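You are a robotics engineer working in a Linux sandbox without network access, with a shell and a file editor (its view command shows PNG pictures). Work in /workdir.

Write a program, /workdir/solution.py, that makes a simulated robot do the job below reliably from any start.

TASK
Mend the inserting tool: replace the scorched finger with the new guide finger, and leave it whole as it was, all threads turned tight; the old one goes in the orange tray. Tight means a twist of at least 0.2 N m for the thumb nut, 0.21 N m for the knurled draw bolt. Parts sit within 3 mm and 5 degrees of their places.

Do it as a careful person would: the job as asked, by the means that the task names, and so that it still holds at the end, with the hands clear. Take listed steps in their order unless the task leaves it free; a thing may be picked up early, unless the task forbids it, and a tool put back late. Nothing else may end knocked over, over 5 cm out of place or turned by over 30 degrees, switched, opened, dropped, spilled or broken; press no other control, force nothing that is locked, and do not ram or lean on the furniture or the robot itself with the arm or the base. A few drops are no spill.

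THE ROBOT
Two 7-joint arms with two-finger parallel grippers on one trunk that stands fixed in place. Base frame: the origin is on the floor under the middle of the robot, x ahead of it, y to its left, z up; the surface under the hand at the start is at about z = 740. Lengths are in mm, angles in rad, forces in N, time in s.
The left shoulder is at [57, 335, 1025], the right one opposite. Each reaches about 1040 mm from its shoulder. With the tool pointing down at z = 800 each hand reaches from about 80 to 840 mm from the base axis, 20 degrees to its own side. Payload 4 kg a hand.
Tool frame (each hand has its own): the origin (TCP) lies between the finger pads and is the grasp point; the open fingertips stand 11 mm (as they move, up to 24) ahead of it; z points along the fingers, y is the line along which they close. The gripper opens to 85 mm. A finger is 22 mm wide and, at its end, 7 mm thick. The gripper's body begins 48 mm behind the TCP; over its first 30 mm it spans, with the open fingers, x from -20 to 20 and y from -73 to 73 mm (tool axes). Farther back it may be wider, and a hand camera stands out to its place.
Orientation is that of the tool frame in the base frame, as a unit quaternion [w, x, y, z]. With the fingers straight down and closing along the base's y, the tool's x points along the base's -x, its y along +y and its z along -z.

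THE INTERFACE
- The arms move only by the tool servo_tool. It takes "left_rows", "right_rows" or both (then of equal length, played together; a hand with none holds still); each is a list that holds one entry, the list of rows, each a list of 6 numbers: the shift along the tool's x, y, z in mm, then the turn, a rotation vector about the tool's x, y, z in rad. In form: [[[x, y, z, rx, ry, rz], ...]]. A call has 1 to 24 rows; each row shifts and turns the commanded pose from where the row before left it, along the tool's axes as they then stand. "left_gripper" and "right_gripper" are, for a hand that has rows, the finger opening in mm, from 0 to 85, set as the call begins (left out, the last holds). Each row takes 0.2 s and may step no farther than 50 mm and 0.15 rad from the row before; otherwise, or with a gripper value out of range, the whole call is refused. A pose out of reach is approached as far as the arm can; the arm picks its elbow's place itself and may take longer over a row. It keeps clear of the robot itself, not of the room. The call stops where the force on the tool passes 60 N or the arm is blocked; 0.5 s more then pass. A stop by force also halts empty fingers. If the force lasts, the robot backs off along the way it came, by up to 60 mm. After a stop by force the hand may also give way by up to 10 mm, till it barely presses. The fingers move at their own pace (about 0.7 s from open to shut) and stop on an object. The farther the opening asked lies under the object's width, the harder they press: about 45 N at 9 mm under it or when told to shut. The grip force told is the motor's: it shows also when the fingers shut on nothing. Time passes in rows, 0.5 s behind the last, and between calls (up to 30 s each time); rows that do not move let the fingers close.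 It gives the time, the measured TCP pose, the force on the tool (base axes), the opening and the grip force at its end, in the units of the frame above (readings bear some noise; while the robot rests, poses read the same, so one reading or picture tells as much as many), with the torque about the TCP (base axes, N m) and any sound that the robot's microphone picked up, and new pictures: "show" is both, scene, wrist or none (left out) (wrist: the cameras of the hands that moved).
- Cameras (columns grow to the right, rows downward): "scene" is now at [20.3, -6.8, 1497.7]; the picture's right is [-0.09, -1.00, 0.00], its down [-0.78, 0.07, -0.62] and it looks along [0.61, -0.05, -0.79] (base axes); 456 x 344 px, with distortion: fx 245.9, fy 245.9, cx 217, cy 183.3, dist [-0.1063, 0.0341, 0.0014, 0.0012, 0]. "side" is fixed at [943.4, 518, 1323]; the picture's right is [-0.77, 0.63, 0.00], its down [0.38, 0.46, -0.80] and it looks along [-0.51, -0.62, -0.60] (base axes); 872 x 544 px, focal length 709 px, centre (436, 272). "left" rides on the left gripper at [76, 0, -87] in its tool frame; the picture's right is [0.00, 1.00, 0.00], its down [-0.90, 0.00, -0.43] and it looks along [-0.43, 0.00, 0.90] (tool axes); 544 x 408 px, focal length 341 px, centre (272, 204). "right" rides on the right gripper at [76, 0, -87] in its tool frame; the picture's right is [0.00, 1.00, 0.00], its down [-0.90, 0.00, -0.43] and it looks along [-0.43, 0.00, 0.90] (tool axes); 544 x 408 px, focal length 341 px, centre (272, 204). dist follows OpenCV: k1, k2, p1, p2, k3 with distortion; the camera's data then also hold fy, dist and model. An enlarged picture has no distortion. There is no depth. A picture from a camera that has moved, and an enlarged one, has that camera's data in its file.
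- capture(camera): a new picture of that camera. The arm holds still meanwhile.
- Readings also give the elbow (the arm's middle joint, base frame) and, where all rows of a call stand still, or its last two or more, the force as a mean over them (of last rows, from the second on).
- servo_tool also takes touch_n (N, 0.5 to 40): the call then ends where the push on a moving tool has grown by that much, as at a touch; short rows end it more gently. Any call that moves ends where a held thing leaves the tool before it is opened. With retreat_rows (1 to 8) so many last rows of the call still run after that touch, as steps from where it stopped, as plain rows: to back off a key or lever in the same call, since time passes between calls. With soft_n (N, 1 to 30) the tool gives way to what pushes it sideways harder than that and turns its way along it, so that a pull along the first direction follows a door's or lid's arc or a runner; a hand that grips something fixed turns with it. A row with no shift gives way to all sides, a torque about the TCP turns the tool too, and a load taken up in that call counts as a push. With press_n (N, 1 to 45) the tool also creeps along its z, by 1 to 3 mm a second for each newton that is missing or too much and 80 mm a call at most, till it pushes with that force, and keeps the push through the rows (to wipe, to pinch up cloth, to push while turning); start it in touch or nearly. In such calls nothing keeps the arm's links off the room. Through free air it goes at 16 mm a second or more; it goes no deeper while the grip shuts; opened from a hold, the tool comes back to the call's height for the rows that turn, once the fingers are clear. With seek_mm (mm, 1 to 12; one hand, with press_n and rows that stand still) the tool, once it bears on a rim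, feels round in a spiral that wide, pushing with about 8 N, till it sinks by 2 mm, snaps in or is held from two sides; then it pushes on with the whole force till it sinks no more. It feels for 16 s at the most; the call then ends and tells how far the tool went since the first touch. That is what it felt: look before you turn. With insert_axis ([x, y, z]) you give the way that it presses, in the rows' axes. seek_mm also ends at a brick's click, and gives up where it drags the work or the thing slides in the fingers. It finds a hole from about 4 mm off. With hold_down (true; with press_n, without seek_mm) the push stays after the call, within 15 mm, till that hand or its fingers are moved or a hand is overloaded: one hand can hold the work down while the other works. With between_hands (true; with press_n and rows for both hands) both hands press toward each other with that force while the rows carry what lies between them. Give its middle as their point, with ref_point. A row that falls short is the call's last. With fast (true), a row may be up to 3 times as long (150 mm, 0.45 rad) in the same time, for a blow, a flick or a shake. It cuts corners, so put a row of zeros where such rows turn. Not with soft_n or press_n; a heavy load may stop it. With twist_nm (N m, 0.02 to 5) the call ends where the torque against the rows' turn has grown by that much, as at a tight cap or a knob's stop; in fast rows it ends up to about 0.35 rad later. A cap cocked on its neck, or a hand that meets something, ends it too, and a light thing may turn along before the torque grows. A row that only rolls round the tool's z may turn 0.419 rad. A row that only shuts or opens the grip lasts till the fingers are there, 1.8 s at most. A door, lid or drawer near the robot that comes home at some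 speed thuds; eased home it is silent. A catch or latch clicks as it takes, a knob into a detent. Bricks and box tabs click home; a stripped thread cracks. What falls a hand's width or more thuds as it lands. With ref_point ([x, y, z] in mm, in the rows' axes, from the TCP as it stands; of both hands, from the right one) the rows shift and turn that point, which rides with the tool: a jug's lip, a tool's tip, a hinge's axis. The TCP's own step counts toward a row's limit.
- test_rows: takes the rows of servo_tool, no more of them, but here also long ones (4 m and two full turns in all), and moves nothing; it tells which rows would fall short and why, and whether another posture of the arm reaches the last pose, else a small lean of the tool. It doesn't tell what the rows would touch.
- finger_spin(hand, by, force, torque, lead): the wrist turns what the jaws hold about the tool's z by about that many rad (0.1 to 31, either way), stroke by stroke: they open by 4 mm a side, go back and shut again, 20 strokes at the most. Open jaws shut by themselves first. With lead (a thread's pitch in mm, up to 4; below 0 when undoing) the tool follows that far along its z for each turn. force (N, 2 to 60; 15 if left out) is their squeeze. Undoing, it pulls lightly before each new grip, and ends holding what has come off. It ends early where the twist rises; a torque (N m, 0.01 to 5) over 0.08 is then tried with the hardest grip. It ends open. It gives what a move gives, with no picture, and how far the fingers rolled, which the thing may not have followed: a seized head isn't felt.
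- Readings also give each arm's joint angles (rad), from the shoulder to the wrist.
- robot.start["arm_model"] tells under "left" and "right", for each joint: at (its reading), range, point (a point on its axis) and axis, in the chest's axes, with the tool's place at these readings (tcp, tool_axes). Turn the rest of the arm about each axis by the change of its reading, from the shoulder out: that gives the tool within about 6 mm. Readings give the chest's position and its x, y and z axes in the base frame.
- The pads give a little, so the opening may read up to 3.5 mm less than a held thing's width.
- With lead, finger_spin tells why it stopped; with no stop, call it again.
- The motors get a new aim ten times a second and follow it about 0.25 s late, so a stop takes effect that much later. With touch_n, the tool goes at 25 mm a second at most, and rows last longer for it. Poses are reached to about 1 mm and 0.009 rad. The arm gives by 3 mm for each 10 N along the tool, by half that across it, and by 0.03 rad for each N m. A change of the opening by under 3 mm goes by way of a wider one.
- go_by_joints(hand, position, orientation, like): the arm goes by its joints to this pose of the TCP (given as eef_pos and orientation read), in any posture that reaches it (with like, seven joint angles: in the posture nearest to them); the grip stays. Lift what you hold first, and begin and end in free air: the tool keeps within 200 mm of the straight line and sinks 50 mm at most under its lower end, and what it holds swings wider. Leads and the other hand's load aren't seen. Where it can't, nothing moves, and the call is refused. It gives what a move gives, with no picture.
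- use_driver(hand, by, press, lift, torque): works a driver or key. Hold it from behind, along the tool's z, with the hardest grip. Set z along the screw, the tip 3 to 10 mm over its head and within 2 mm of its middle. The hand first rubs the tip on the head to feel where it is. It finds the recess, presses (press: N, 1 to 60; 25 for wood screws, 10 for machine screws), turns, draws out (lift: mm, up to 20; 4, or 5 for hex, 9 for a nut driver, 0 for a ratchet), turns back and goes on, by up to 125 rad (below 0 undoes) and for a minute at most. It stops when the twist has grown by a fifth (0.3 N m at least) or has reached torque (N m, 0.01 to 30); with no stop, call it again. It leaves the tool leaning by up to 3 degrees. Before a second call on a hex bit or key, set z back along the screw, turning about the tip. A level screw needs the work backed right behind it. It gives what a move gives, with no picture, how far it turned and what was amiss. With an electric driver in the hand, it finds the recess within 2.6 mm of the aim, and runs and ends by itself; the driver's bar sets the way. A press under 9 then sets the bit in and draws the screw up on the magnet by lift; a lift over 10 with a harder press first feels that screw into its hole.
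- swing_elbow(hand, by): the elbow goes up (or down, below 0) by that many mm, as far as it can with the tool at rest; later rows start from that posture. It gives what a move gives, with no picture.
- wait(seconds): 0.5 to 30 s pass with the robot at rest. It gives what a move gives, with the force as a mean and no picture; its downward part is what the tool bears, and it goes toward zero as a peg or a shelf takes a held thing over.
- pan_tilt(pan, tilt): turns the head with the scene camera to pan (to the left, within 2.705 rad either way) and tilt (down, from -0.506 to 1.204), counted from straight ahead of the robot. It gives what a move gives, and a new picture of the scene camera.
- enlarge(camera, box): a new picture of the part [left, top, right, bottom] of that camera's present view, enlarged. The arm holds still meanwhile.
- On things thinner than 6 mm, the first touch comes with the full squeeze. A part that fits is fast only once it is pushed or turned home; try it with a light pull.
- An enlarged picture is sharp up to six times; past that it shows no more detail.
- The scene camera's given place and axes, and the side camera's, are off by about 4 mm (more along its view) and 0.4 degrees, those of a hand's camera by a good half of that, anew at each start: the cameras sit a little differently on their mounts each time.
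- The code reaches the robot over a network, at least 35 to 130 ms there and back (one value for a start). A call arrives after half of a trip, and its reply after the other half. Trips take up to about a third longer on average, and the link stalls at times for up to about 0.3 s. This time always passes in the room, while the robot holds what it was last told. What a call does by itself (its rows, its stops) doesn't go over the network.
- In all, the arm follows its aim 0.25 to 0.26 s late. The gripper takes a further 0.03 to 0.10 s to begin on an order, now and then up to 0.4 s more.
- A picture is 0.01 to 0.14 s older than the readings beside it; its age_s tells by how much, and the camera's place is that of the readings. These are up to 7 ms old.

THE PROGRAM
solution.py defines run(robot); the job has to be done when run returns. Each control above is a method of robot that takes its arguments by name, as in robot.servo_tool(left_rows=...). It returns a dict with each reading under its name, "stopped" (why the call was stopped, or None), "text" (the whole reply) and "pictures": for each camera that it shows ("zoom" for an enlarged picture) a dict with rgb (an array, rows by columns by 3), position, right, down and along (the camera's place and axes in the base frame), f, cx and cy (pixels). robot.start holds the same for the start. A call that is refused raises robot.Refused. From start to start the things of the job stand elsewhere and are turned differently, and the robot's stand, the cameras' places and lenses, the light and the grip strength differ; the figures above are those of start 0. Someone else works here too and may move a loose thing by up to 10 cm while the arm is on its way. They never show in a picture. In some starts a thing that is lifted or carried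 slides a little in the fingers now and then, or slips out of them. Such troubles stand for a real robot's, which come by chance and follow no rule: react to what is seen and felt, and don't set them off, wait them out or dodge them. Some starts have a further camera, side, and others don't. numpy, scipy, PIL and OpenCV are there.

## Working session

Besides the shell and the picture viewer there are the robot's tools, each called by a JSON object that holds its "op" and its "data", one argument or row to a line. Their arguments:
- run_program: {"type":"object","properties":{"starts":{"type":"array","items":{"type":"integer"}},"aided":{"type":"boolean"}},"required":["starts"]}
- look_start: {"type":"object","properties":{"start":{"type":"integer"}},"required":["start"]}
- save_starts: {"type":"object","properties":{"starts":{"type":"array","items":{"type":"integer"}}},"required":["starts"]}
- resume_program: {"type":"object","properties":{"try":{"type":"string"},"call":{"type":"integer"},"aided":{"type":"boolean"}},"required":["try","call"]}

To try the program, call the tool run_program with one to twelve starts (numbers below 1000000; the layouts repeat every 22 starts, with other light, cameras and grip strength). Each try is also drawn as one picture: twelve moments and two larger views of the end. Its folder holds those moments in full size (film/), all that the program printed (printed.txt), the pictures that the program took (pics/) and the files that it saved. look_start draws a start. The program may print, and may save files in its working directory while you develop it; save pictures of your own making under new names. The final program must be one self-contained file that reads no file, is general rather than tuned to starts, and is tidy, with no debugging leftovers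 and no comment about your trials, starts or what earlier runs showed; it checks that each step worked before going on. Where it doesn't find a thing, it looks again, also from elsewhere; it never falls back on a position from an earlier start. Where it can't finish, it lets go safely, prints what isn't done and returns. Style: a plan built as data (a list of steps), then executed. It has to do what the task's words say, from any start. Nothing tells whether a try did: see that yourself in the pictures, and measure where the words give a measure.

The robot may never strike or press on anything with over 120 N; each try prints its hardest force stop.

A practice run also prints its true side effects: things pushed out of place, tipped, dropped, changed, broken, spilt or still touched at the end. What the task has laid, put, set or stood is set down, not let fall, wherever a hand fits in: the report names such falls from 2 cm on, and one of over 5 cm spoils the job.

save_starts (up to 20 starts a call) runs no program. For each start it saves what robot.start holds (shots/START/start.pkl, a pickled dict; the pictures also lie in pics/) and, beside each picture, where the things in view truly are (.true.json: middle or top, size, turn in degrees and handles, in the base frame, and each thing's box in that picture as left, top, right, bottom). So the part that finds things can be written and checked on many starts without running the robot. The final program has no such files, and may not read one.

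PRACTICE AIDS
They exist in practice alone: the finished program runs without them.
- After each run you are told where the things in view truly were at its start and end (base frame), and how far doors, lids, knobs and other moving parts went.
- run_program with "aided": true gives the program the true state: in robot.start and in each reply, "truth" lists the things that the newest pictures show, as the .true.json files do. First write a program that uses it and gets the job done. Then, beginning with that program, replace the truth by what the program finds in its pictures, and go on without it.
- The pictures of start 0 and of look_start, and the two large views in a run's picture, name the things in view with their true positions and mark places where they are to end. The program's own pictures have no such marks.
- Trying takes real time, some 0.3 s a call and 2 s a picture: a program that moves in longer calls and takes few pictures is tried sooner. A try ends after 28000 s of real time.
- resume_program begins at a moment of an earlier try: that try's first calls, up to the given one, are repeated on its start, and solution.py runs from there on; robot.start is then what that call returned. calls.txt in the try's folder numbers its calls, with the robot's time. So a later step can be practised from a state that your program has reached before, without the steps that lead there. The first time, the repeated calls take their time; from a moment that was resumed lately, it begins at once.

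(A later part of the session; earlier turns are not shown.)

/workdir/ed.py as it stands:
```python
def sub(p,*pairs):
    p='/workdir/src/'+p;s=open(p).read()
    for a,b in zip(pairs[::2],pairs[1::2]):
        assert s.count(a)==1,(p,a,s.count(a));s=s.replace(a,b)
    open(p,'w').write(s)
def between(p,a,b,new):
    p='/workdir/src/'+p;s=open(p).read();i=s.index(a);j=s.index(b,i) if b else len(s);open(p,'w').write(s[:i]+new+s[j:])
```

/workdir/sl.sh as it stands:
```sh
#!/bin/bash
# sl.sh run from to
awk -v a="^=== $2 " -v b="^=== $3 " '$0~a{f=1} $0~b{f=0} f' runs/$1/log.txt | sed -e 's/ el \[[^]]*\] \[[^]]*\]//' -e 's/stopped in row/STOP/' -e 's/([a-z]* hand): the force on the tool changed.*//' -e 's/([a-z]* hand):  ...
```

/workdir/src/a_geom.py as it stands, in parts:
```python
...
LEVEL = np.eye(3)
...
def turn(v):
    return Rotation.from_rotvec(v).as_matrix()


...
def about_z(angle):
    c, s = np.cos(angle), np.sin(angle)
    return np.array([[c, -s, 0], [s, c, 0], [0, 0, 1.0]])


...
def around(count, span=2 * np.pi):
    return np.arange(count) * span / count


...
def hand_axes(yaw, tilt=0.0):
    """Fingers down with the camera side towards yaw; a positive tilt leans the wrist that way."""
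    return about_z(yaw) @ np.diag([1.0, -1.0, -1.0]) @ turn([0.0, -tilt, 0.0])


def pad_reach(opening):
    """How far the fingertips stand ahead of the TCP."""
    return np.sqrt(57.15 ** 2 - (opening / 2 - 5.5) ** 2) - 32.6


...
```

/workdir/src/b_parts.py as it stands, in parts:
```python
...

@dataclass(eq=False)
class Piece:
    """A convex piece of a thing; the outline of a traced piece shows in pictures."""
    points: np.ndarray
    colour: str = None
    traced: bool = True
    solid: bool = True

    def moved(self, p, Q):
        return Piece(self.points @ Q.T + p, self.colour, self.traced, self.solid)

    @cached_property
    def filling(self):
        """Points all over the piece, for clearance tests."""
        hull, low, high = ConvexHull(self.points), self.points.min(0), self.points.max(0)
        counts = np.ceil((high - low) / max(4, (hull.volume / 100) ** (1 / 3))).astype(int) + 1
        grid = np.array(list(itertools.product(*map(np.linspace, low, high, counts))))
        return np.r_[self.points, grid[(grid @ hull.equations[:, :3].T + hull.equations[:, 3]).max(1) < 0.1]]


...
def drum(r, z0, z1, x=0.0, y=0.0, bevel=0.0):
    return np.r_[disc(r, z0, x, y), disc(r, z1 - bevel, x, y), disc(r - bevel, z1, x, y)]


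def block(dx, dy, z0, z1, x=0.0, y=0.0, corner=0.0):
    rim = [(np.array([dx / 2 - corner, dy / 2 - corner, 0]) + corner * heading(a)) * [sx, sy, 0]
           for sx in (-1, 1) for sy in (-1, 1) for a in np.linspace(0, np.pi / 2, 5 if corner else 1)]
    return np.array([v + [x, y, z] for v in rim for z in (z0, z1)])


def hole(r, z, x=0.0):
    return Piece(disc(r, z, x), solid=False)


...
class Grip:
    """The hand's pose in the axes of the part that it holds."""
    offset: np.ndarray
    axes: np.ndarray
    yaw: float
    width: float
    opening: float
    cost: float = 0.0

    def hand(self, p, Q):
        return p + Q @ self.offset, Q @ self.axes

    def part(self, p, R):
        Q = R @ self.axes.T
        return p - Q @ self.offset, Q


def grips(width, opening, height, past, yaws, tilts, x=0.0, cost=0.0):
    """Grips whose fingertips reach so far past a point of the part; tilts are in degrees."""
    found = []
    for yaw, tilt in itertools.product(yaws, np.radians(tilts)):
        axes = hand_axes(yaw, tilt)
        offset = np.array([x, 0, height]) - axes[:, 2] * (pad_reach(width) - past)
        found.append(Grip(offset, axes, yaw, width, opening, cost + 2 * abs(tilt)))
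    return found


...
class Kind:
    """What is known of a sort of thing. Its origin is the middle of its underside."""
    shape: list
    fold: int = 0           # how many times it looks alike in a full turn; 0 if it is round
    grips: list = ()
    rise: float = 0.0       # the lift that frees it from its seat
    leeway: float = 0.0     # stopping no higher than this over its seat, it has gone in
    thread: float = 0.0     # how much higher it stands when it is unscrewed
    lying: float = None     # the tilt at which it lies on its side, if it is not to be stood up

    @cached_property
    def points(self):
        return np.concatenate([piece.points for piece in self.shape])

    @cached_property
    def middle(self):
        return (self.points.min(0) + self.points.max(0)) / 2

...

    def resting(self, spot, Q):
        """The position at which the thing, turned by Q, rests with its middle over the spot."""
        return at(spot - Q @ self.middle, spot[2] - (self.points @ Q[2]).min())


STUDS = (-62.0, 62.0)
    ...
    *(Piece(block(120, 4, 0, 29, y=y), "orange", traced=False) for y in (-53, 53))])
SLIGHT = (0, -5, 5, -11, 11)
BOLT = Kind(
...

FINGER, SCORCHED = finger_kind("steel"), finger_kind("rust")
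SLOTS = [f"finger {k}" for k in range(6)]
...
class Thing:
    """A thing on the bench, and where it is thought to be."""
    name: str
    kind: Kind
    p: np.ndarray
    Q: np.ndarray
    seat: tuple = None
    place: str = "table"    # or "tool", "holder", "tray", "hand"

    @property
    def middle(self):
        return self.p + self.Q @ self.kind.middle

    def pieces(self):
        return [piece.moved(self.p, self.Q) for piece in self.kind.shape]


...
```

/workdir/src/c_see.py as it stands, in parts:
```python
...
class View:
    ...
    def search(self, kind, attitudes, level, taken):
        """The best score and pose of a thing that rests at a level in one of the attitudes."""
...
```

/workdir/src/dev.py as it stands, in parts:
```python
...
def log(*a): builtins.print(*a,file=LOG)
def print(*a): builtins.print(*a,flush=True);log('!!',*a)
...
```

```bash
cd /workdir && ./sl.sh 032_start61 2 3 190 | tail -16; echo; ./sl.sh 032_start59 20 21 190 | grep -v "^> fit" | head -36; grep -n "slipped" -B3 -A3 runs/032_start59/log.txt runs/032_start50/log.txt | sed -e 's/ el \[[^]]*\] \[[^]]*\]//' | cut -c1-230
```

```text
  #39 [94.1] l rows=1 gripp=42.0: [453.4 149.4 879.5] lean [-0.2  0. ] y85 F [-0.2  1.1 -0.4] T -0.02 op 42.2 0 j7 -1.0
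  #40 [98.5] l rows=14: [453.7 148.8 877.7] lean [ 0.  -0.1] y-179 F [-0.5 -0.2 -0.3] T 0.02 op 42.2 0 j7 1.8
  #41 [99.7] l rows=1 gripp=0.0: [453.7 149.8 877.9] lean [-0.   0.1] y-179 F [-0.5  1.7  0.6] T 0.0 op 27.7 48 j7 1.8
  #42 [104.0] l rows=13: [455.1 151.3 879. ] lean [0.3 0.2] y84 F [-1.1  7.   0.7] T 0.01 op 27.7 47 j7 -1.0
  #43 [105.4] l rows=3 touch=6: [455.  151.2 879. ] lean [0.3 0.4] y85 F [-0.7  5.4  0. ] T -0.01 op 27.7 48 j7 -1.0 STOP 3 
  #44 [107.2] l rows=1 gripp=42.0: [455.3 151.1 879.3] lean [0.4 0.4] y85 F [-0.5  0.7 -1.3] T 0.01 op 42.2 0 j7 -1.1
  #45 [111.7] l rows=14: [451.6 147.6 878.1] lean [-0.8 -0.3] y180 F [ 0.3 -0.5 -0.2] T 0.02 op 42.2 0 j7 1.8
  #46 [112.7] l rows=2: [454.2 148.9 878.3] lean [-0.3 -0.3] y-179 F [0.3 0.2 0. ] T -0.03 op 42.2 0 j7 1.8
  #47 [113.9] l rows=1 gripp=0.0: [454.2 150.2 878.4] lean [-0.3 -0.1] y-179 F [0.1 1.9 0.3] T 0.0 op 27.6 48 j7 1.8
  #48 [118.1] l rows=13: [455.2 150.3 880.3] lean [0.  0.3] y84 F [-1.6  6.4  0.6] T -0.03 op 27.6 48 j7 -1.0
  #49 [119.3] l rows=3 touch=6: [455. 149. 885.] lean [0.  0.3] y84 F [ 0.3  3.1 -0.6] T -0.03 op 27.6 48 j7 -1.0
> lower 
  #50 [120.7] l rows=6 touch=3: [455.1 150.  879. ] lean [-0.4  0.4] y85 F [-0.2  3.7 -4.3] T -0.03 op 27.6 48 j7 -1.0 STOP 4 
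> height -0.0
  #51 [122.6] l rows=1 gripp=42.0: [455.2 149.9 879.1] lean [-0.3  0.3] y85 F [ 0.1  0.3 -0. ] T -0.02 op 42.0 0 j7 -1.0
  #52 [123.8] l rows=3: [454.7 148.6 915.2] lean [-0.2 -0.1] y84 F [ 0.7  0.6 -0.3] T -0.02 op 42.0 0 j7 -1.0

=== 20 fit ['guide cap'] call 475 t=909.6
> choose guide cap cost 0.9 left gripyaw 225 tilt 5 off [-0.8 -0.8 23.9] to [454.4 150.8 828. ] yaw 90 tilt 0 posture [287.1   0.7   0.2] [255.9   1.   -0. ] 1.2s
  #476 [912.5] l rows=6 gripp=85.0: [480.4 347.7 889.1] lean [0.1 0.2] y-80 F [-0.6  0.   0.6] T 0.0 op 85.0 0 j7 1.9
  #477 capture left None
> located guide cap [485.2 334.9 739.5] TRUE-belief [ 0.8 -0.9 -0.2] at [486.0, 334.0, 750.0] yaw -91.0 (belief 90) tilt 0
> choose guide cap cost 0.9 left gripyaw 225 tilt 5 off [-0.8 -0.8 23.9] to [454.4 150.8 828. ] yaw 90 tilt 0 posture [287.6   0.7   0.2] [255.9   1.   -0. ] 1.0s
  #478 capture side None
> take guide cap table TRUE-belief [ 0.8 -0.9 -0.2] at [486.0, 334.0, 750.0] yaw -91.0 (belief 90) tilt 0
  #479 [915.5] l rows=6 gripp=72.0: [484.6 333.7 797.8] lean [-3.4  3.8] y-45 F [-0.5  0.1  0. ] T -0.03 op 72.2 0 j7 1.4
  #480 [916.4] l rows=2: [486.5 334.7 798.8] lean [-3.3  3.7] y-45 F [-0.6 -0.1  0.7] T -0.02 op 72.2 0 j7 1.4
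  #481 [918.8] l rows=8 touch=5: [486.9 333.5 763.8] lean [-3.5  3.4] y-45 F [-0.3  1.1  0.3] T 0.0 op 72.2 0 j7 1.4
  #482 [919.7] l rows=2: [486.  333.3 763.8] lean [-3.5  3.3] y-45 F [ 0.1 -0.2  0.8] T 0.01 op 72.2 0 j7 1.4
  #483 [920.7] l rows=2: [486.2 334.2 763.8] lean [-3.5  3.3] y-45 F [ 0.7 -1.1  0. ] T -0.01 op 72.2 0 j7 1.4
  #484 [922.4] l rows=1 gripp=0.0: [486.2 334.2 763.8] lean [-3.5  3.3] y-45 F [-0.1  0.  -0.1] T 0.01 op 55.7 45 j7 1.4
  #485 [923.5] l rows=3 touch=8: [486.9 335.7 777.8] lean [-3.4  3.8] y-45 F [-0.7  0.5 -0.6] T -0.01 op 55.7 44 j7 1.4
> taken guide cap TRUE-belief [ 1.  -0.7 -0.2] at [487.0, 336.0, 764.0] yaw -91.0 (belief 90) tilt 0
  #486 [925.2] l rows=4: [485.7 334.8 853. ] lean [-3.4  3.8] y-45 F [-0.5  0.5 -0.4] T 0.0 op 55.7 34 j7 1.3
  #487 [927.5] l rows=9: [455.8 150.6 885.5] lean [-3.8  3.6] y-45 F [0.5 3.6 2.3] T -0.01 op 55.7 44 j7 0.9
  #488 [928.5] l rows=2: [455.7 150.3 885.4] lean [-3.8  3.6] y-45 F [0.6 3.2 0. ] T -0.01 op 55.7 44 j7 0.9
> lower TRUE-belief [-1.7  0.8 -7.8] at [453.0, 152.0, 864.0] yaw -96.0 (belief 90) tilt 33
  #489 [929.9] l rows=7 touch=4: [456.1 149.7 879.3] lean [-3.8  3.3] y-45 F [0.2 0.1 0.1] T 0.03 op 55.7 43 j7 0.9 STOP 4 
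> height 27.0
  #490 [930.6] l rows=1: [455.7 148.8 881.4] lean [-3.3  3.4] y-45 F [0.6 0.6 0.6] T -0.01 op 55.7 44 j7 0.9
  #491 [931.4] l rows=1 touch=8: [457.1 150.8 881.3] lean [-3.4  3.3] y-45 F [ 0.2  0.8 -0.3] T 0.03 op 55.7 43 j7 0.9
> lower TRUE-belief [-1.2  1.4 -7.7] at [455.0, 153.0, 860.0] yaw -96.0 (belief 90) tilt 32
  #492 [932.7] l rows=6 touch=7: [456.8 152.6 875.4] lean [-3.4  3.4] y-45 F [0.5 1.  0.7] T -0.01 op 55.7 43 j7 0.9 STOP 4 
> height 23.1
  #493 [933.6] l rows=1: [456.4 151.2 878.4] lean [-3.9  3.8] y-45 F [-0.2 -1.3 -0.6] T 0.02 op 55.7 43 j7 0.9
  #494 [934.4] l rows=1 touch=8: [455.  153.5 879.1] lean [-3.4  3.3] y-45 F [-0.5 -0.2 -1. ] T -0.02 op 55.7 44 j7 0.9
> lower TRUE-belief [-1.1  0.7 -7.5] at [453.0, 155.0, 858.0] yaw -95.0 (belief 90) tilt 28
  #495 [935.6] l rows=5 touch=7: [456.1 153.3 875. ] lean [-3.1  3.3] y-45 F [ 0.  -0.1  0.5] T -0.02 op 55.7 42 j7 0.9 STOP 3 
> height 22.7
  #496 [936.4] l rows=1: [454.8 153.3 878.2] lean [-3.8  3.8] y-45 F [-1.   0.6 -1.3] T -0.01 op 55.7 44 j7 0.9
  #497 [937.2] l rows=1 touch=8: [454.8 151.8 877.9] lean [-3.8  3.6] y-45 F [-0.1  1.  -0.6] T 0.0 op 55.7 43 j7 0.9
> lower TRUE-belief [-0.8  1.3 -7.3] at [453.0, 154.0, 857.0] yaw -95.0 (belief 90) tilt 28
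  #498 [938.4] l rows=5 touch=7: [456.8 152.  874.9] lean [-3.7  3.5] y-45 F [0.4 1.8 2. ] T 0.02 op 55.7 43 j7 0.9 STOP 3 
runs/032_start59/log.txt-374-  #267 [540.0] l rows=4 touch=8: [467.3 516.3 777. ] lean [-4.4 -2.5] y30 F [-0.1  0.2 -1.5] T -0.02 op 58.9 44 j7 0.6
runs/032_start59/log.txt-375-> taken clamp ring TRUE-belief [-0.2 -0.3  0.7] at [467.0, 516.0, 762.0] yaw 30.0 (belief -150) tilt 0
runs/032_start59/log.txt-376-  #268 [542.9] l rows=4: [468.3 517.9 851.2] lean [-4.1 -2.4] y30 F [-0.3  0.7  0.1] T 0.02 op 0.1 29 j7 0.5 stopped in row 4 (left hand): the held thing left the tool; the commanded pose is now the me
runs/032_start59/log.txt:377:!! the clamp ring slipped out of the hand; trying again
runs/032_start59/log.txt-378-  #269 capture side None
runs/032_start59/log.txt-379-> recover clamp ring lost TRUE-belief [-10.3  17.1 -89.5] at [458.0, 535.0, 746.0] yaw 30.0 (belief -150) tilt 0
runs/032_start59/log.txt-380-  #270 [544.3] l rows=1 gripp=74.0: [468.3 517.9 851.2] lean [-4.1 -2.4] y30 F [-0. -0. -0.] T 0.0 op 74.3 0 j7 0.5
--
runs/032_start59/log.txt-409-  #284 [562.8] l rows=4 touch=8: [458.5 537.1 775.9] lean [-4.2 -2.5] y30 F [-0.8 -0.4 -0.9] T -0.01 op 59.0 44 j7 0.7
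runs/032_start59/log.txt-410-> taken clamp ring TRUE-belief [0.8 0.7 0.6] at [458.0, 537.0, 761.0] yaw 30.0 (belief -150) tilt 0
runs/032_start59/log.txt-411-  #285 [565.1] l rows=4: [457.9 535.8 852.6] lean [-4.2 -2.3] y30 F [-0.8 -0.1 -0.2] T -0.01 op 0.2 34 j7 0.6 stopped in row 4 (left hand): the held thing left the tool; the commanded pose is now the m
runs/032_start59/log.txt:412:!! the clamp ring slipped out of the hand; trying again
runs/032_start59/log.txt-413-  #286 capture side None
runs/032_start59/log.txt-414-> recover clamp ring lost TRUE-belief [ -2.6   3.9 -91.1] at [454.0, 539.0, 746.0] yaw 27.0 (belief -150) tilt 0
runs/032_start59/log.txt-415-  #287 [566.6] l rows=1 gripp=74.0: [457.9 535.8 852.6] lean [-4.2 -2.3] y30 F [ 0.2 -0.2  0.2] T 0.02 op 74.6 0 j7 0.6
--
runs/032_start50/log.txt-274-  #213 [463.1] l rows=8 touch=5: [504.8  98.2 798.4] lean [-0.2  0.3] y-90 F [-0.1  0.   0.3] T 0.02 op 74.1 0 j7 1.4
runs/032_start50/log.txt-275-  #214 [464.8] l rows=1 gripp=0.0: [505.1  98.1 798.8] lean [-0.1  0.2] y-90 F [-0.2  0.2 -0.1] T 0.01 op 58.8 51 j7 1.4
runs/032_start50/log.txt-276-  #215 [467.1] l rows=14 touch=8: [505.3  96.7 840.7] lean [-0.  -0.3] y-90 F [-2.8  1.3  7.6] T 0.05 op 19.6 52 j7 1.4 stopped in row 9 (left hand): the held thing left the tool; the commanded pose is
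runs/032_start50/log.txt:277:!! the clamp ring slipped out of the hand; trying again
runs/032_start50/log.txt-278-  #216 capture side None
runs/032_start50/log.txt-279-> recover clamp ring lost TRUE-belief [ -0.3   2.  -40.7] at [505.0, 99.0, 784.0] yaw -90.0 (belief 90) tilt 0
runs/032_start50/log.txt-280-  #217 [469.0] l rows=1 gripp=74.0: [505.6  96.7 840.5] lean [-0.1 -0.4] y-90 F [ 0.  -0.6  0.3] T -0.01 op 74.5 0 j7 1.4
```

```bash
cd /workdir && cat > slides.py <<'E'
import re,glob,sys,numpy as np
for f in sorted(sum([glob.glob(f'runs/{a}_*/log.txt') for a in sys.argv[1:]],[])):
    t=None;n=0;out=[]
    for l in open(f):
        m=re.search(r'TRUE-belief \[([^]]*)\].*tilt (\d+)',l)
        if l.startswith('  #'):call=l.split()[0]
        if l.startswith('> taken') and m:t=(l.split(' TRUE')[0][8:],np.array(m[1].split(),float),int(m[2]));n+=1
        elif l.startswith('> lower') and m and t:
            d=np.array(m[1].split(),float)-t[1]
            if np.abs(d).max()>1.8 or (abs(int(m[2])-t[2])>3 and 'bolt' not in t[0] and 'scor' not in t[0]):out.append(f'{t[0]}{call} {d.round(1)} tilt {t[2]}->{m[2]}')
            t=None
        elif l.startswith('> recover') and m and 'lost' in l:out.append(f'LOST {l[10:].strip()[:110]}')
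    print(f[5:-8],n,*['\n     '+o for o in out])
E
python3 slides.py 029 031 032; grep -B4 "did not close" runs/032_start48/log.txt runs/032_start57/log.txt | sed -e 's/ el \[[^]]*\] \[[^]]*\]//' | cut -c25-200
```

```text
029_start0 14
029_start13 14
029_start21 3
029_start4 0
031_start23 5
031_start24 12 
     scorched finger#233 [-0.7 -1.9  1.3] tilt 0->62 
     second nut#275 [-2.5  1.   0.1] tilt 0->0
031_start26 3 
     stripper#100 [ 0.2 -0.4 -3.5] tilt 0->0 
     LOST first nut lost TRUE-belief [-17.9   4.7 -33.6] at [594.0, -43.0, 750.0] yaw -32.0 (belief -45) tilt 3
031_start27 4 
     LOST clamp ring lost TRUE-belief [  1.5   0.3 -51. ] at [711.0, 67.0, 785.0] yaw -135.0 (belief 45) tilt 2
031_start29 12
031_start41 12 
     new finger#242 [-1.9 -0.5 -0.6] tilt 0->0
031_start42 6
031_start43 7
032_start44 12
032_start45 12
032_start47 12 
     draw bolt#487 [ 1.3  2.6 -2.3] tilt 82->1
032_start48 12 
     new finger#240 [0.2 2.3 0.6] tilt 0->0 
     draw bolt#471 [ 2.   0.4 -0.9] tilt 82->1
032_start50 12 
     LOST clamp ring lost TRUE-belief [ -0.3   2.  -40.7] at [505.0, 99.0, 784.0] yaw -90.0 (belief 90) tilt 0 
     second nut#296 [ 0.9 -2.  -0.2] tilt 0->0 
     first nut#366 [ 0.1 -3.   0.6] tilt 0->0
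032_start52 8 
     draw bolt#64 [ 0.9 -2.  -2.2] tilt 0->82 
     LOST second nut lost TRUE-belief [-47.2 141.5 -68.7] at [559.0, 203.0, 748.0] yaw -134.0 (belief -178) tilt 180
032_start53 13 
     first nut#357 [-0.4  2.  -0.3] tilt 1->1 
     draw bolt#474 [ 3.2  1.3 -2.2] tilt 83->2
032_start57 12 
     scorched finger#242 [ 0.   2.1 -0.8] tilt 0->62
032_start59 17 
     LOST clamp ring lost TRUE-belief [-10.3  17.1 -89.5] at [458.0, 535.0, 746.0] yaw 30.0 (belief -150) tilt 0 
     LOST clamp ring lost TRUE-belief [ -2.6   3.9 -91.1] at [454.0, 539.0, 746.0] yaw 27.0 (belief -150) tilt 0 
     guide cap#488 [-2.7  1.5 -7.6] tilt 0->33
032_start61 0
032_start64 11 
     second nut#292 [ 0.3  2.1 -0.3] tilt 0->0
032_start65 12 
     draw bolt#465 [-0.9  5.2 -3.3] tilt 82->2
-  #438 [937.2] l rows=2: [708.  249.2 763.6] lean [ 1.1 -4.9] y-75 F [-0.7  0.5 -0.6] T 0.02 op 72.3 0 j7 1.4
-  #439 [938.6] l rows=1 gripp=0.0: [707.8 248.8 764.7] lean [ 1.2 -5. ] y-75 F [0.3 0.2 0.9] T -0.02 op 0.0 35 j7 1.4
-  #440 [939.9] l rows=1 gripp=72.0: [708.4 248.7 763.8] lean [ 1.1 -4.9] y-75 F [-0.5  0.1  1.2] T 0.01 op 72.3 0 j7 1.4
-  #441 [941.1] l rows=3: [708.2 249.1 798.5] lean [ 1.1 -4.9] y-75 F [0.1 0.  0. ] T 0.01 op 72.3 0 j7 1.4
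:!! the fingers did not close on the guide cap; trying again

-  #288 [595.3] l rows=2: [460.1 746.9 769.5] lean [-0.1 -0.2] y15 F [ 0.2  0.4 -0.5] T -0.01 op 33.0 0 j7 0.9
-  #289 [596.5] l rows=1 gripp=0.0: [460.1 746.9 769.6] lean [-0.1 -0.2] y15 F [ 0.3 -0.1  0. ] T -0.03 op 0.0 34 j7 0.9
-  #290 [597.8] l rows=1 gripp=33.0: [460.1 746.9 769.6] lean [-0.1 -0.2] y15 F [-0.1  0.1 -0.2] T 0.0 op 32.9 0 j7 0.9
-  #291 [599.0] l rows=3: [458.9 746.3 804.9] lean [-0.1 -0.1] y15 F [-0.1  0.2 -0.7] T 0.0 op 32.9 0 j7 0.8
:!! the fingers did not close on the second nut; trying again
```

```bash
cd /workdir && ./sl.sh 032_start53 21 22 170 | grep -v "^> fit" | grep -E "^> |^!!" | head -50 | cut -c1-150; grep -n "MOVED" -B22 runs/032_start50/log.txt | grep -v "> fit" | sed -e 's/ el \[[^]]*\] \[[^]]*\]//' | cut -c1-190
```

```text
> choose draw bolt cost 2.9 left gripyaw 225 tilt 55 off [ 10.4  10.4 100.3] to [710.   67.9 773.6] yaw 45 tilt 0 posture [125.8   1.1  -1.1] [85.   1
> located draw bolt [550.6  94.5 742.2] TRUE-belief [-1.3  0.2  0.5] at [570.0, 138.0, 749.0] yaw 151.0 (belief 162) tilt 82
> choose draw bolt cost 2.9 left gripyaw 225 tilt 55 off [ 10.4  10.4 100.3] to [710.   67.9 773.6] yaw 45 tilt 0 posture [140.2   1.   -1.1] [85.   1
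> take draw bolt table TRUE-belief [-1.3  0.2  0.5] at [570.0, 138.0, 749.0] yaw 151.0 (belief 162) tilt 82
> taken draw bolt TRUE-belief [-1.7 -0.8  1.1] at [571.0, 137.0, 763.0] yaw 151.0 (belief 162) tilt 83
> lower TRUE-belief [ 1.5  0.5 -1.1] at [712.0, 68.0, 910.0] yaw -7.0 (belief 45) tilt 2
> height 76.6
> lower TRUE-belief [ 1.1  1.6 -0.3] at [713.0, 72.0, 901.0] yaw -8.0 (belief 45) tilt 2
> height 76.4
> lower TRUE-belief [ 1.2  1.7 -0.4] at [710.0, 71.0, 901.0] yaw -8.0 (belief 45) tilt 2
> height 76.2
> lower TRUE-belief [ 0.6  2.9 -0.3] at [710.0, 71.0, 901.0] yaw -9.0 (belief 45) tilt 3
> height 76.2
> lower TRUE-belief [ 1.   2.9 -0.3] at [713.0, 70.0, 900.0] yaw -9.0 (belief 45) tilt 3
> height 76.1
> lower TRUE-belief [ 0.4  2.7 -0.8] at [713.0, 71.0, 900.0] yaw -9.0 (belief 45) tilt 4
> height 76.7
> lower TRUE-belief [ 0.2  3.2 -0.8] at [713.0, 72.0, 901.0] yaw -9.0 (belief 45) tilt 4
> height 76.6
> lower TRUE-belief [ 0.4  3.5 -0.5] at [709.0, 72.0, 903.0] yaw -9.0 (belief 45) tilt 4
> height 76.5
> lower TRUE-belief [-0.2  3.8 -1. ] at [708.0, 70.0, 899.0] yaw -9.0 (belief 45) tilt 4
> height 76.0
> lower TRUE-belief [-0.1  3.9  0.1] at [710.0, 69.0, 901.0] yaw -9.0 (belief 45) tilt 4
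> height 76.2
> lower TRUE-belief [ 0.4  3.8 -0.4] at [713.0, 70.0, 900.0] yaw -9.0 (belief 45) tilt 4
> height 76.0
> lower TRUE-belief [ 0.2  3.9 -0.7] at [714.0, 71.0, 900.0] yaw -9.0 (belief 45) tilt 4
> height 76.6
> lower TRUE-belief [ 0.3  3.5 -0.1] at [715.0, 72.0, 901.0] yaw -9.0 (belief 45) tilt 4
> height 76.7
> lower TRUE-belief [-0.1  4.  -0.6] at [713.0, 75.0, 901.0] yaw -9.0 (belief 45) tilt 5
> height 76.7
> lower TRUE-belief [ 0.5  4.3 -0.9] at [713.0, 76.0, 900.0] yaw -9.0 (belief 46) tilt 5
> height 76.4
> lower TRUE-belief [-0.1  3.9 -0.7] at [710.0, 76.0, 899.0] yaw -9.0 (belief 45) tilt 5
> height 76.6
> lower TRUE-belief [-0.3  4.1 -0.5] at [708.0, 74.0, 901.0] yaw -9.0 (belief 45) tilt 5
> height 76.6
!! the draw bolt does not go in; gripping it anew
> choose draw bolt cost 2.0 left gripyaw 225 tilt 55 off [10.6 10.6 99.9] to [547.1  94.3 742.2] yaw 157 tilt 82 posture [80.1  1.2  1.8] [126.9   1.1
> lower TRUE-belief [-0.9 -0.4  4.4] at [572.0, 135.0, 790.0] yaw 150.0 (belief 158) tilt 87
> height -0.4
> released draw bolt TRUE-belief [-1.6 -1.4  0.5] at [570.0, 134.0, 749.0] yaw 148.0 (belief 157) tilt 82
> choose draw bolt cost 2.9 left gripyaw 225 tilt 55 off [ 10.4  10.4 100.3] to [710.   67.9 773.6] yaw 45 tilt 0 posture [126.5   1.1  -1.1] [85.   1
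> located draw bolt [546.8  92.2 742.2] TRUE-belief [-0.2 -0.2  0.5] at [570.0, 134.0, 749.0] yaw 148.0 (belief 158) tilt 82
> choose draw bolt cost 2.9 left gripyaw 225 tilt 55 off [ 10.4  10.4 100.3] to [710.   67.9 773.6] yaw 45 tilt 0 posture [130.4   1.1  -1.1] [85.   1
> take draw bolt table TRUE-belief [-0.2 -0.2  0.5] at [570.0, 134.0, 749.0] yaw 148.0 (belief 158) tilt 82
> taken draw bolt TRUE-belief [-1.1 -0.3 -0. ] at [570.0, 133.0, 764.0] yaw 149.0 (belief 158) tilt 83
> lower TRUE-belief [-0.3  0.5 -0.8] at [710.0, 69.0, 909.0] yaw -12.0 (belief 45) tilt 1
393-> lower TRUE-belief [ 0.1 -0.   1.4] at [505.0, 98.0, 851.0] yaw -90.0 (belief 90) tilt 0
394-  #281 [575.7] l rows=15 touch=4: [505.1  99.2 804.2] lean [-0.3  0.2] y-90 F [-0.8  0.4 -1.8] T -0.05 op 58.7 51 j7 1.4
395-  #282 [577.4] l rows=7 touch=4: [505.4  99.6 799.4] lean [-0.2  0.1] y-90 F [ 0.8 -0.3  0.1] T 0.0 op 58.7 51 j7 1.4 stopped in row 6 (left hand): the force on the tool changed by as mu
396-> height 0.1
397-  #283 [578.4] l rows=1 gripp=74.0: [505.4  99.6 799.4] lean [-0.2  0.1] y-90 F [ 0.1 -0.3  0.1] T -0.01 op 73.9 0 j7 1.4
398-  #284 [579.6] l rows=3: [504.7  99.4 834.7] lean [-0.2  0.1] y-90 F [ 0.3 -0.5  0. ] T -0.01 op 73.9 0 j7 1.4
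399-> released clamp ring TRUE-belief [0.  0.5 1.2] at [505.0, 99.0, 784.0] yaw -90.0 (belief 90) tilt 0
400-=== 15 fit ['second nut'] call 284 t=579.6
401-> choose second nut cost 0.7 left gripyaw 285 tilt 0 off [ 0.   0.  30.1] to [505.2 160.5 794.8] yaw -44 tilt 0 posture [109.2   1.    0.2] [246.2   0.8   1.3] 0.2s
402-  #285 [581.7] l rows=5: [ 502.1   99.7 1029.7] lean [-0.1  0.1] y-90 F [ 0.2 -0.5 -0.5] T -0.01 op 73.9 0 j7 1.3
403-  #286 [584.7] l rows=12 gripp=85.0: [692.8 269.4 864.9] lean [0.1 0. ] y-140 F [ 0.1 -0.7 -0.6] T 0.03 op 84.8 0 j7 2.5
404-  #287 capture left None
410-> located second nut [680.1 255.2 738.8] TRUE-belief [-0.1  0.8  0.7] at [680.0, 256.0, 748.0] yaw 87.0 (belief 45) tilt 0
411-> choose second nut cost 1.0 left gripyaw 285 tilt 0 off [ 0.   0.  30.1] to [505.2 160.5 794.8] yaw -44 tilt 0 posture [108.2   1.1   0.2] [246.2   0.8   1.3] 0.2s
412-  #288 capture side None
413-> take second nut table TRUE-belief [-0.1  0.8  0.7] at [680.0, 256.0, 748.0] yaw 87.0 (belief 45) tilt 0
414-  #289 [587.1] l rows=4: [ 692.4  267.  1030.2] lean [0.2 0.1] y-140 F [ 0.3  0.8 -0.6] T 0.0 op 84.8 0 j7 2.4
415:!! MOVED inserting tool leaflet [741.0, -18.0, 873.0] [751.0, -25.0, 873.0] by call 290
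```

```bash
cd /workdir && cp -r src src_032 && python3 - <<'E'
from ed import *
# ---- parts
sub('b_parts.py','''    opening: float
    cost: float = 0.0
''','''    opening: float
    cost: float = 0.0
    exact: bool = True      # whether the part may go into the tool from this grip
''')
between('b_parts.py','def grips(width','@dataclass(eq=False)\nclass Kind','''def grips(width, opening, height, past, yaws, tilts, x=0.0, cost=0.0, exact=True):
    """Grips whose fingertips reach so far past a point of the part; tilts are in degrees."""
    found = []
    for yaw, tilt in itertools.product(yaws, np.radians(tilts)):
        axes = hand_axes(yaw, tilt)
        offset = np.array([x, 0, height]) - axes[:, 2] * (pad_reach(width) - past)
        found.append(Grip(offset, axes, yaw, width, opening, cost + 2 * abs(tilt) * exact, exact))
    return found


def rescues(width, opening, height, past, yaws, tilts):
    """Grips for a part that has fallen over or is hard to reach."""
    return grips(width, opening, height, past, yaws, (*tilts, *np.negative(tilts)), cost=6, exact=False)


def tipped(degrees):
    return turn([0, np.radians(degrees), 0])


def turned_round(Q, count):
    return [about_z(a) @ Q for a in around(count)]


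''')
sub('b_parts.py','''    lying: float = None     # the tilt at which it lies on its side, if it is not to be stood up
''','''    rests: tuple = (LEVEL,)  # the ways in which it can stand or lie; it is put down in the first
''')
between('b_parts.py','''    @cached_property
    def attitudes''','    def resting','''    def attitudes(self, rest=LEVEL):
        """A way of resting, in all directions that look different."""
        if abs(rest[2, 2]) < 0.9:
            return turned_round(rest, 24)
        return turned_round(rest, 24)[:12] if self.fold else [rest]

''')
between('b_parts.py','SLIGHT = ','FINGER, SCORCHED','''SLIGHT, ALL_ROUND = (0, -5, 5, -11, 11), around(24)
BOLT = Kind(
    [Piece(drum(3, 0, 80), "steel"), Piece(drum(11, 80, 84), "red"), Piece(drum(13.5, 84, 97, bevel=0.7), "red")],
    grips=grips(27, 42, 90, 6, ALL_ROUND, (-55, 55)) + rescues(27, 44, 90, 5, (0, np.pi), (65, 82, 100, 115)),
    rise=88, leeway=8, thread=4.4, rests=(tipped(82.5),))
CAP = Kind(
    [Piece(drum(27.9, 0, 21.5, bevel=2.2), "cream"), hole(8.2, 21.5), hole(23, 0)],
    grips=(grips(56, 72, 11, 7, ALL_ROUND, SLIGHT) + rescues(56, 76, 13, 4, ALL_ROUND, (22, 40, 50, 90))
           + rescues(56, 76, 8.5, 4, ALL_ROUND, (130, 140))),
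    rise=34, leeway=3.5, rests=(LEVEL, tipped(90), tipped(180)))
STRIPPER = Kind(
    [Piece(drum(16.6, 0, 10), "bronze"), Piece(drum(7.8, 10, 71), "bronze"), hole(4.4, 71)],
    grips=(grips(16, 26, 65.5, 6, ALL_ROUND, SLIGHT) + rescues(16, 32, 45, 3, ALL_ROUND, (25, 50, 60, 70))
           + rescues(16, 32, 30, 6, (0, np.pi), (80, 98, 115))),
    rise=68, leeway=8, rests=(LEVEL, tipped(98.2)))
NUT = Kind(
    [Piece(drum(7, 0, 4), "brass"), Piece(drum(12.2, 4, 17), "brass"), hole(2.9, 17), hole(2.9, 0)],
    grips=(grips(25, 33, 11, 6.5, ALL_ROUND, (0,)) + rescues(25, 38, 12, 2.5, ALL_ROUND, (20, 40, 50))
           + rescues(25, 38, 10.5, 5, (0, np.pi), (72, 90, 108)) + rescues(25, 38, 5, 2.5, ALL_ROUND, (130, 140))),
    rise=14, leeway=5, thread=6, rests=(LEVEL, tipped(90), tipped(180)))
RING = Kind(
    [Piece(block(144, 18.4, 0, 12, corner=9.2), "black"), Piece(drum(29.5, 0, 12), "black"),
     hole(23.3, 12), *(hole(3.5, 12, x) for x in STUDS)],
    grips=grips(59, 74, 6, 3, (0, np.pi), (0, -5, 5)) + rescues(59, 80, 7.5, 1, (0, np.pi), (15, 28)),
    fold=2, rise=68, leeway=4.5)


def finger_kind(colour):
    """A guide finger, held across its thickness (its x axis) or, by one edge, across its breadth."""
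    blade = np.r_[block(5, 7, 0, 70), block(2, 5, 77.5, 77.5)]
    holds = grips(5, 14, 62, 10, (-np.pi / 2, np.pi / 2), (0, -6, 6, -12, 12))
    for x in (-7, 7):
        holds += grips(7, 17, 62, 10, (0, np.pi), (0, -8, 8, -16, 16), x, cost=0.5)
    for width, yaws in ((5, (-np.pi / 2, np.pi / 2)), (7, (0, np.pi))):
        for tilt, past in ((55, -5), (65, -2.5), (90, 2)):
            holds += rescues(width, 20, 48, past, yaws, (tilt,))
    return Kind([Piece(block(11, 7, 16, 20), colour), Piece(blade, colour)], fold=2, grips=holds, rise=70, leeway=7,
                rests=(tipped(90) @ about_z(np.pi / 2), tipped(93.3)))


''')
sub('b_parts.py','''    place: str = "table"    # or "tool", "holder", "tray", "hand"
''','''    place: str = "table"    # or "tool", "holder", "tray", "hand", "fallen" or, before it is found again, "lost"
    shunned: tuple = ()     # the hand's axes in the grips that have failed on it
''')
E
sed -n 1,20p runs/032_start52/calls.txt | head -3; grep -n "capture left" runs/032_start52/log.txt | tail -3
```

```text
1 5.4 s servo_tool
2 7.4 s servo_tool
3 12.9 s servo_tool
327:  #246 capture left None
380:  #276 capture left None
411:  #293 capture left None
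```

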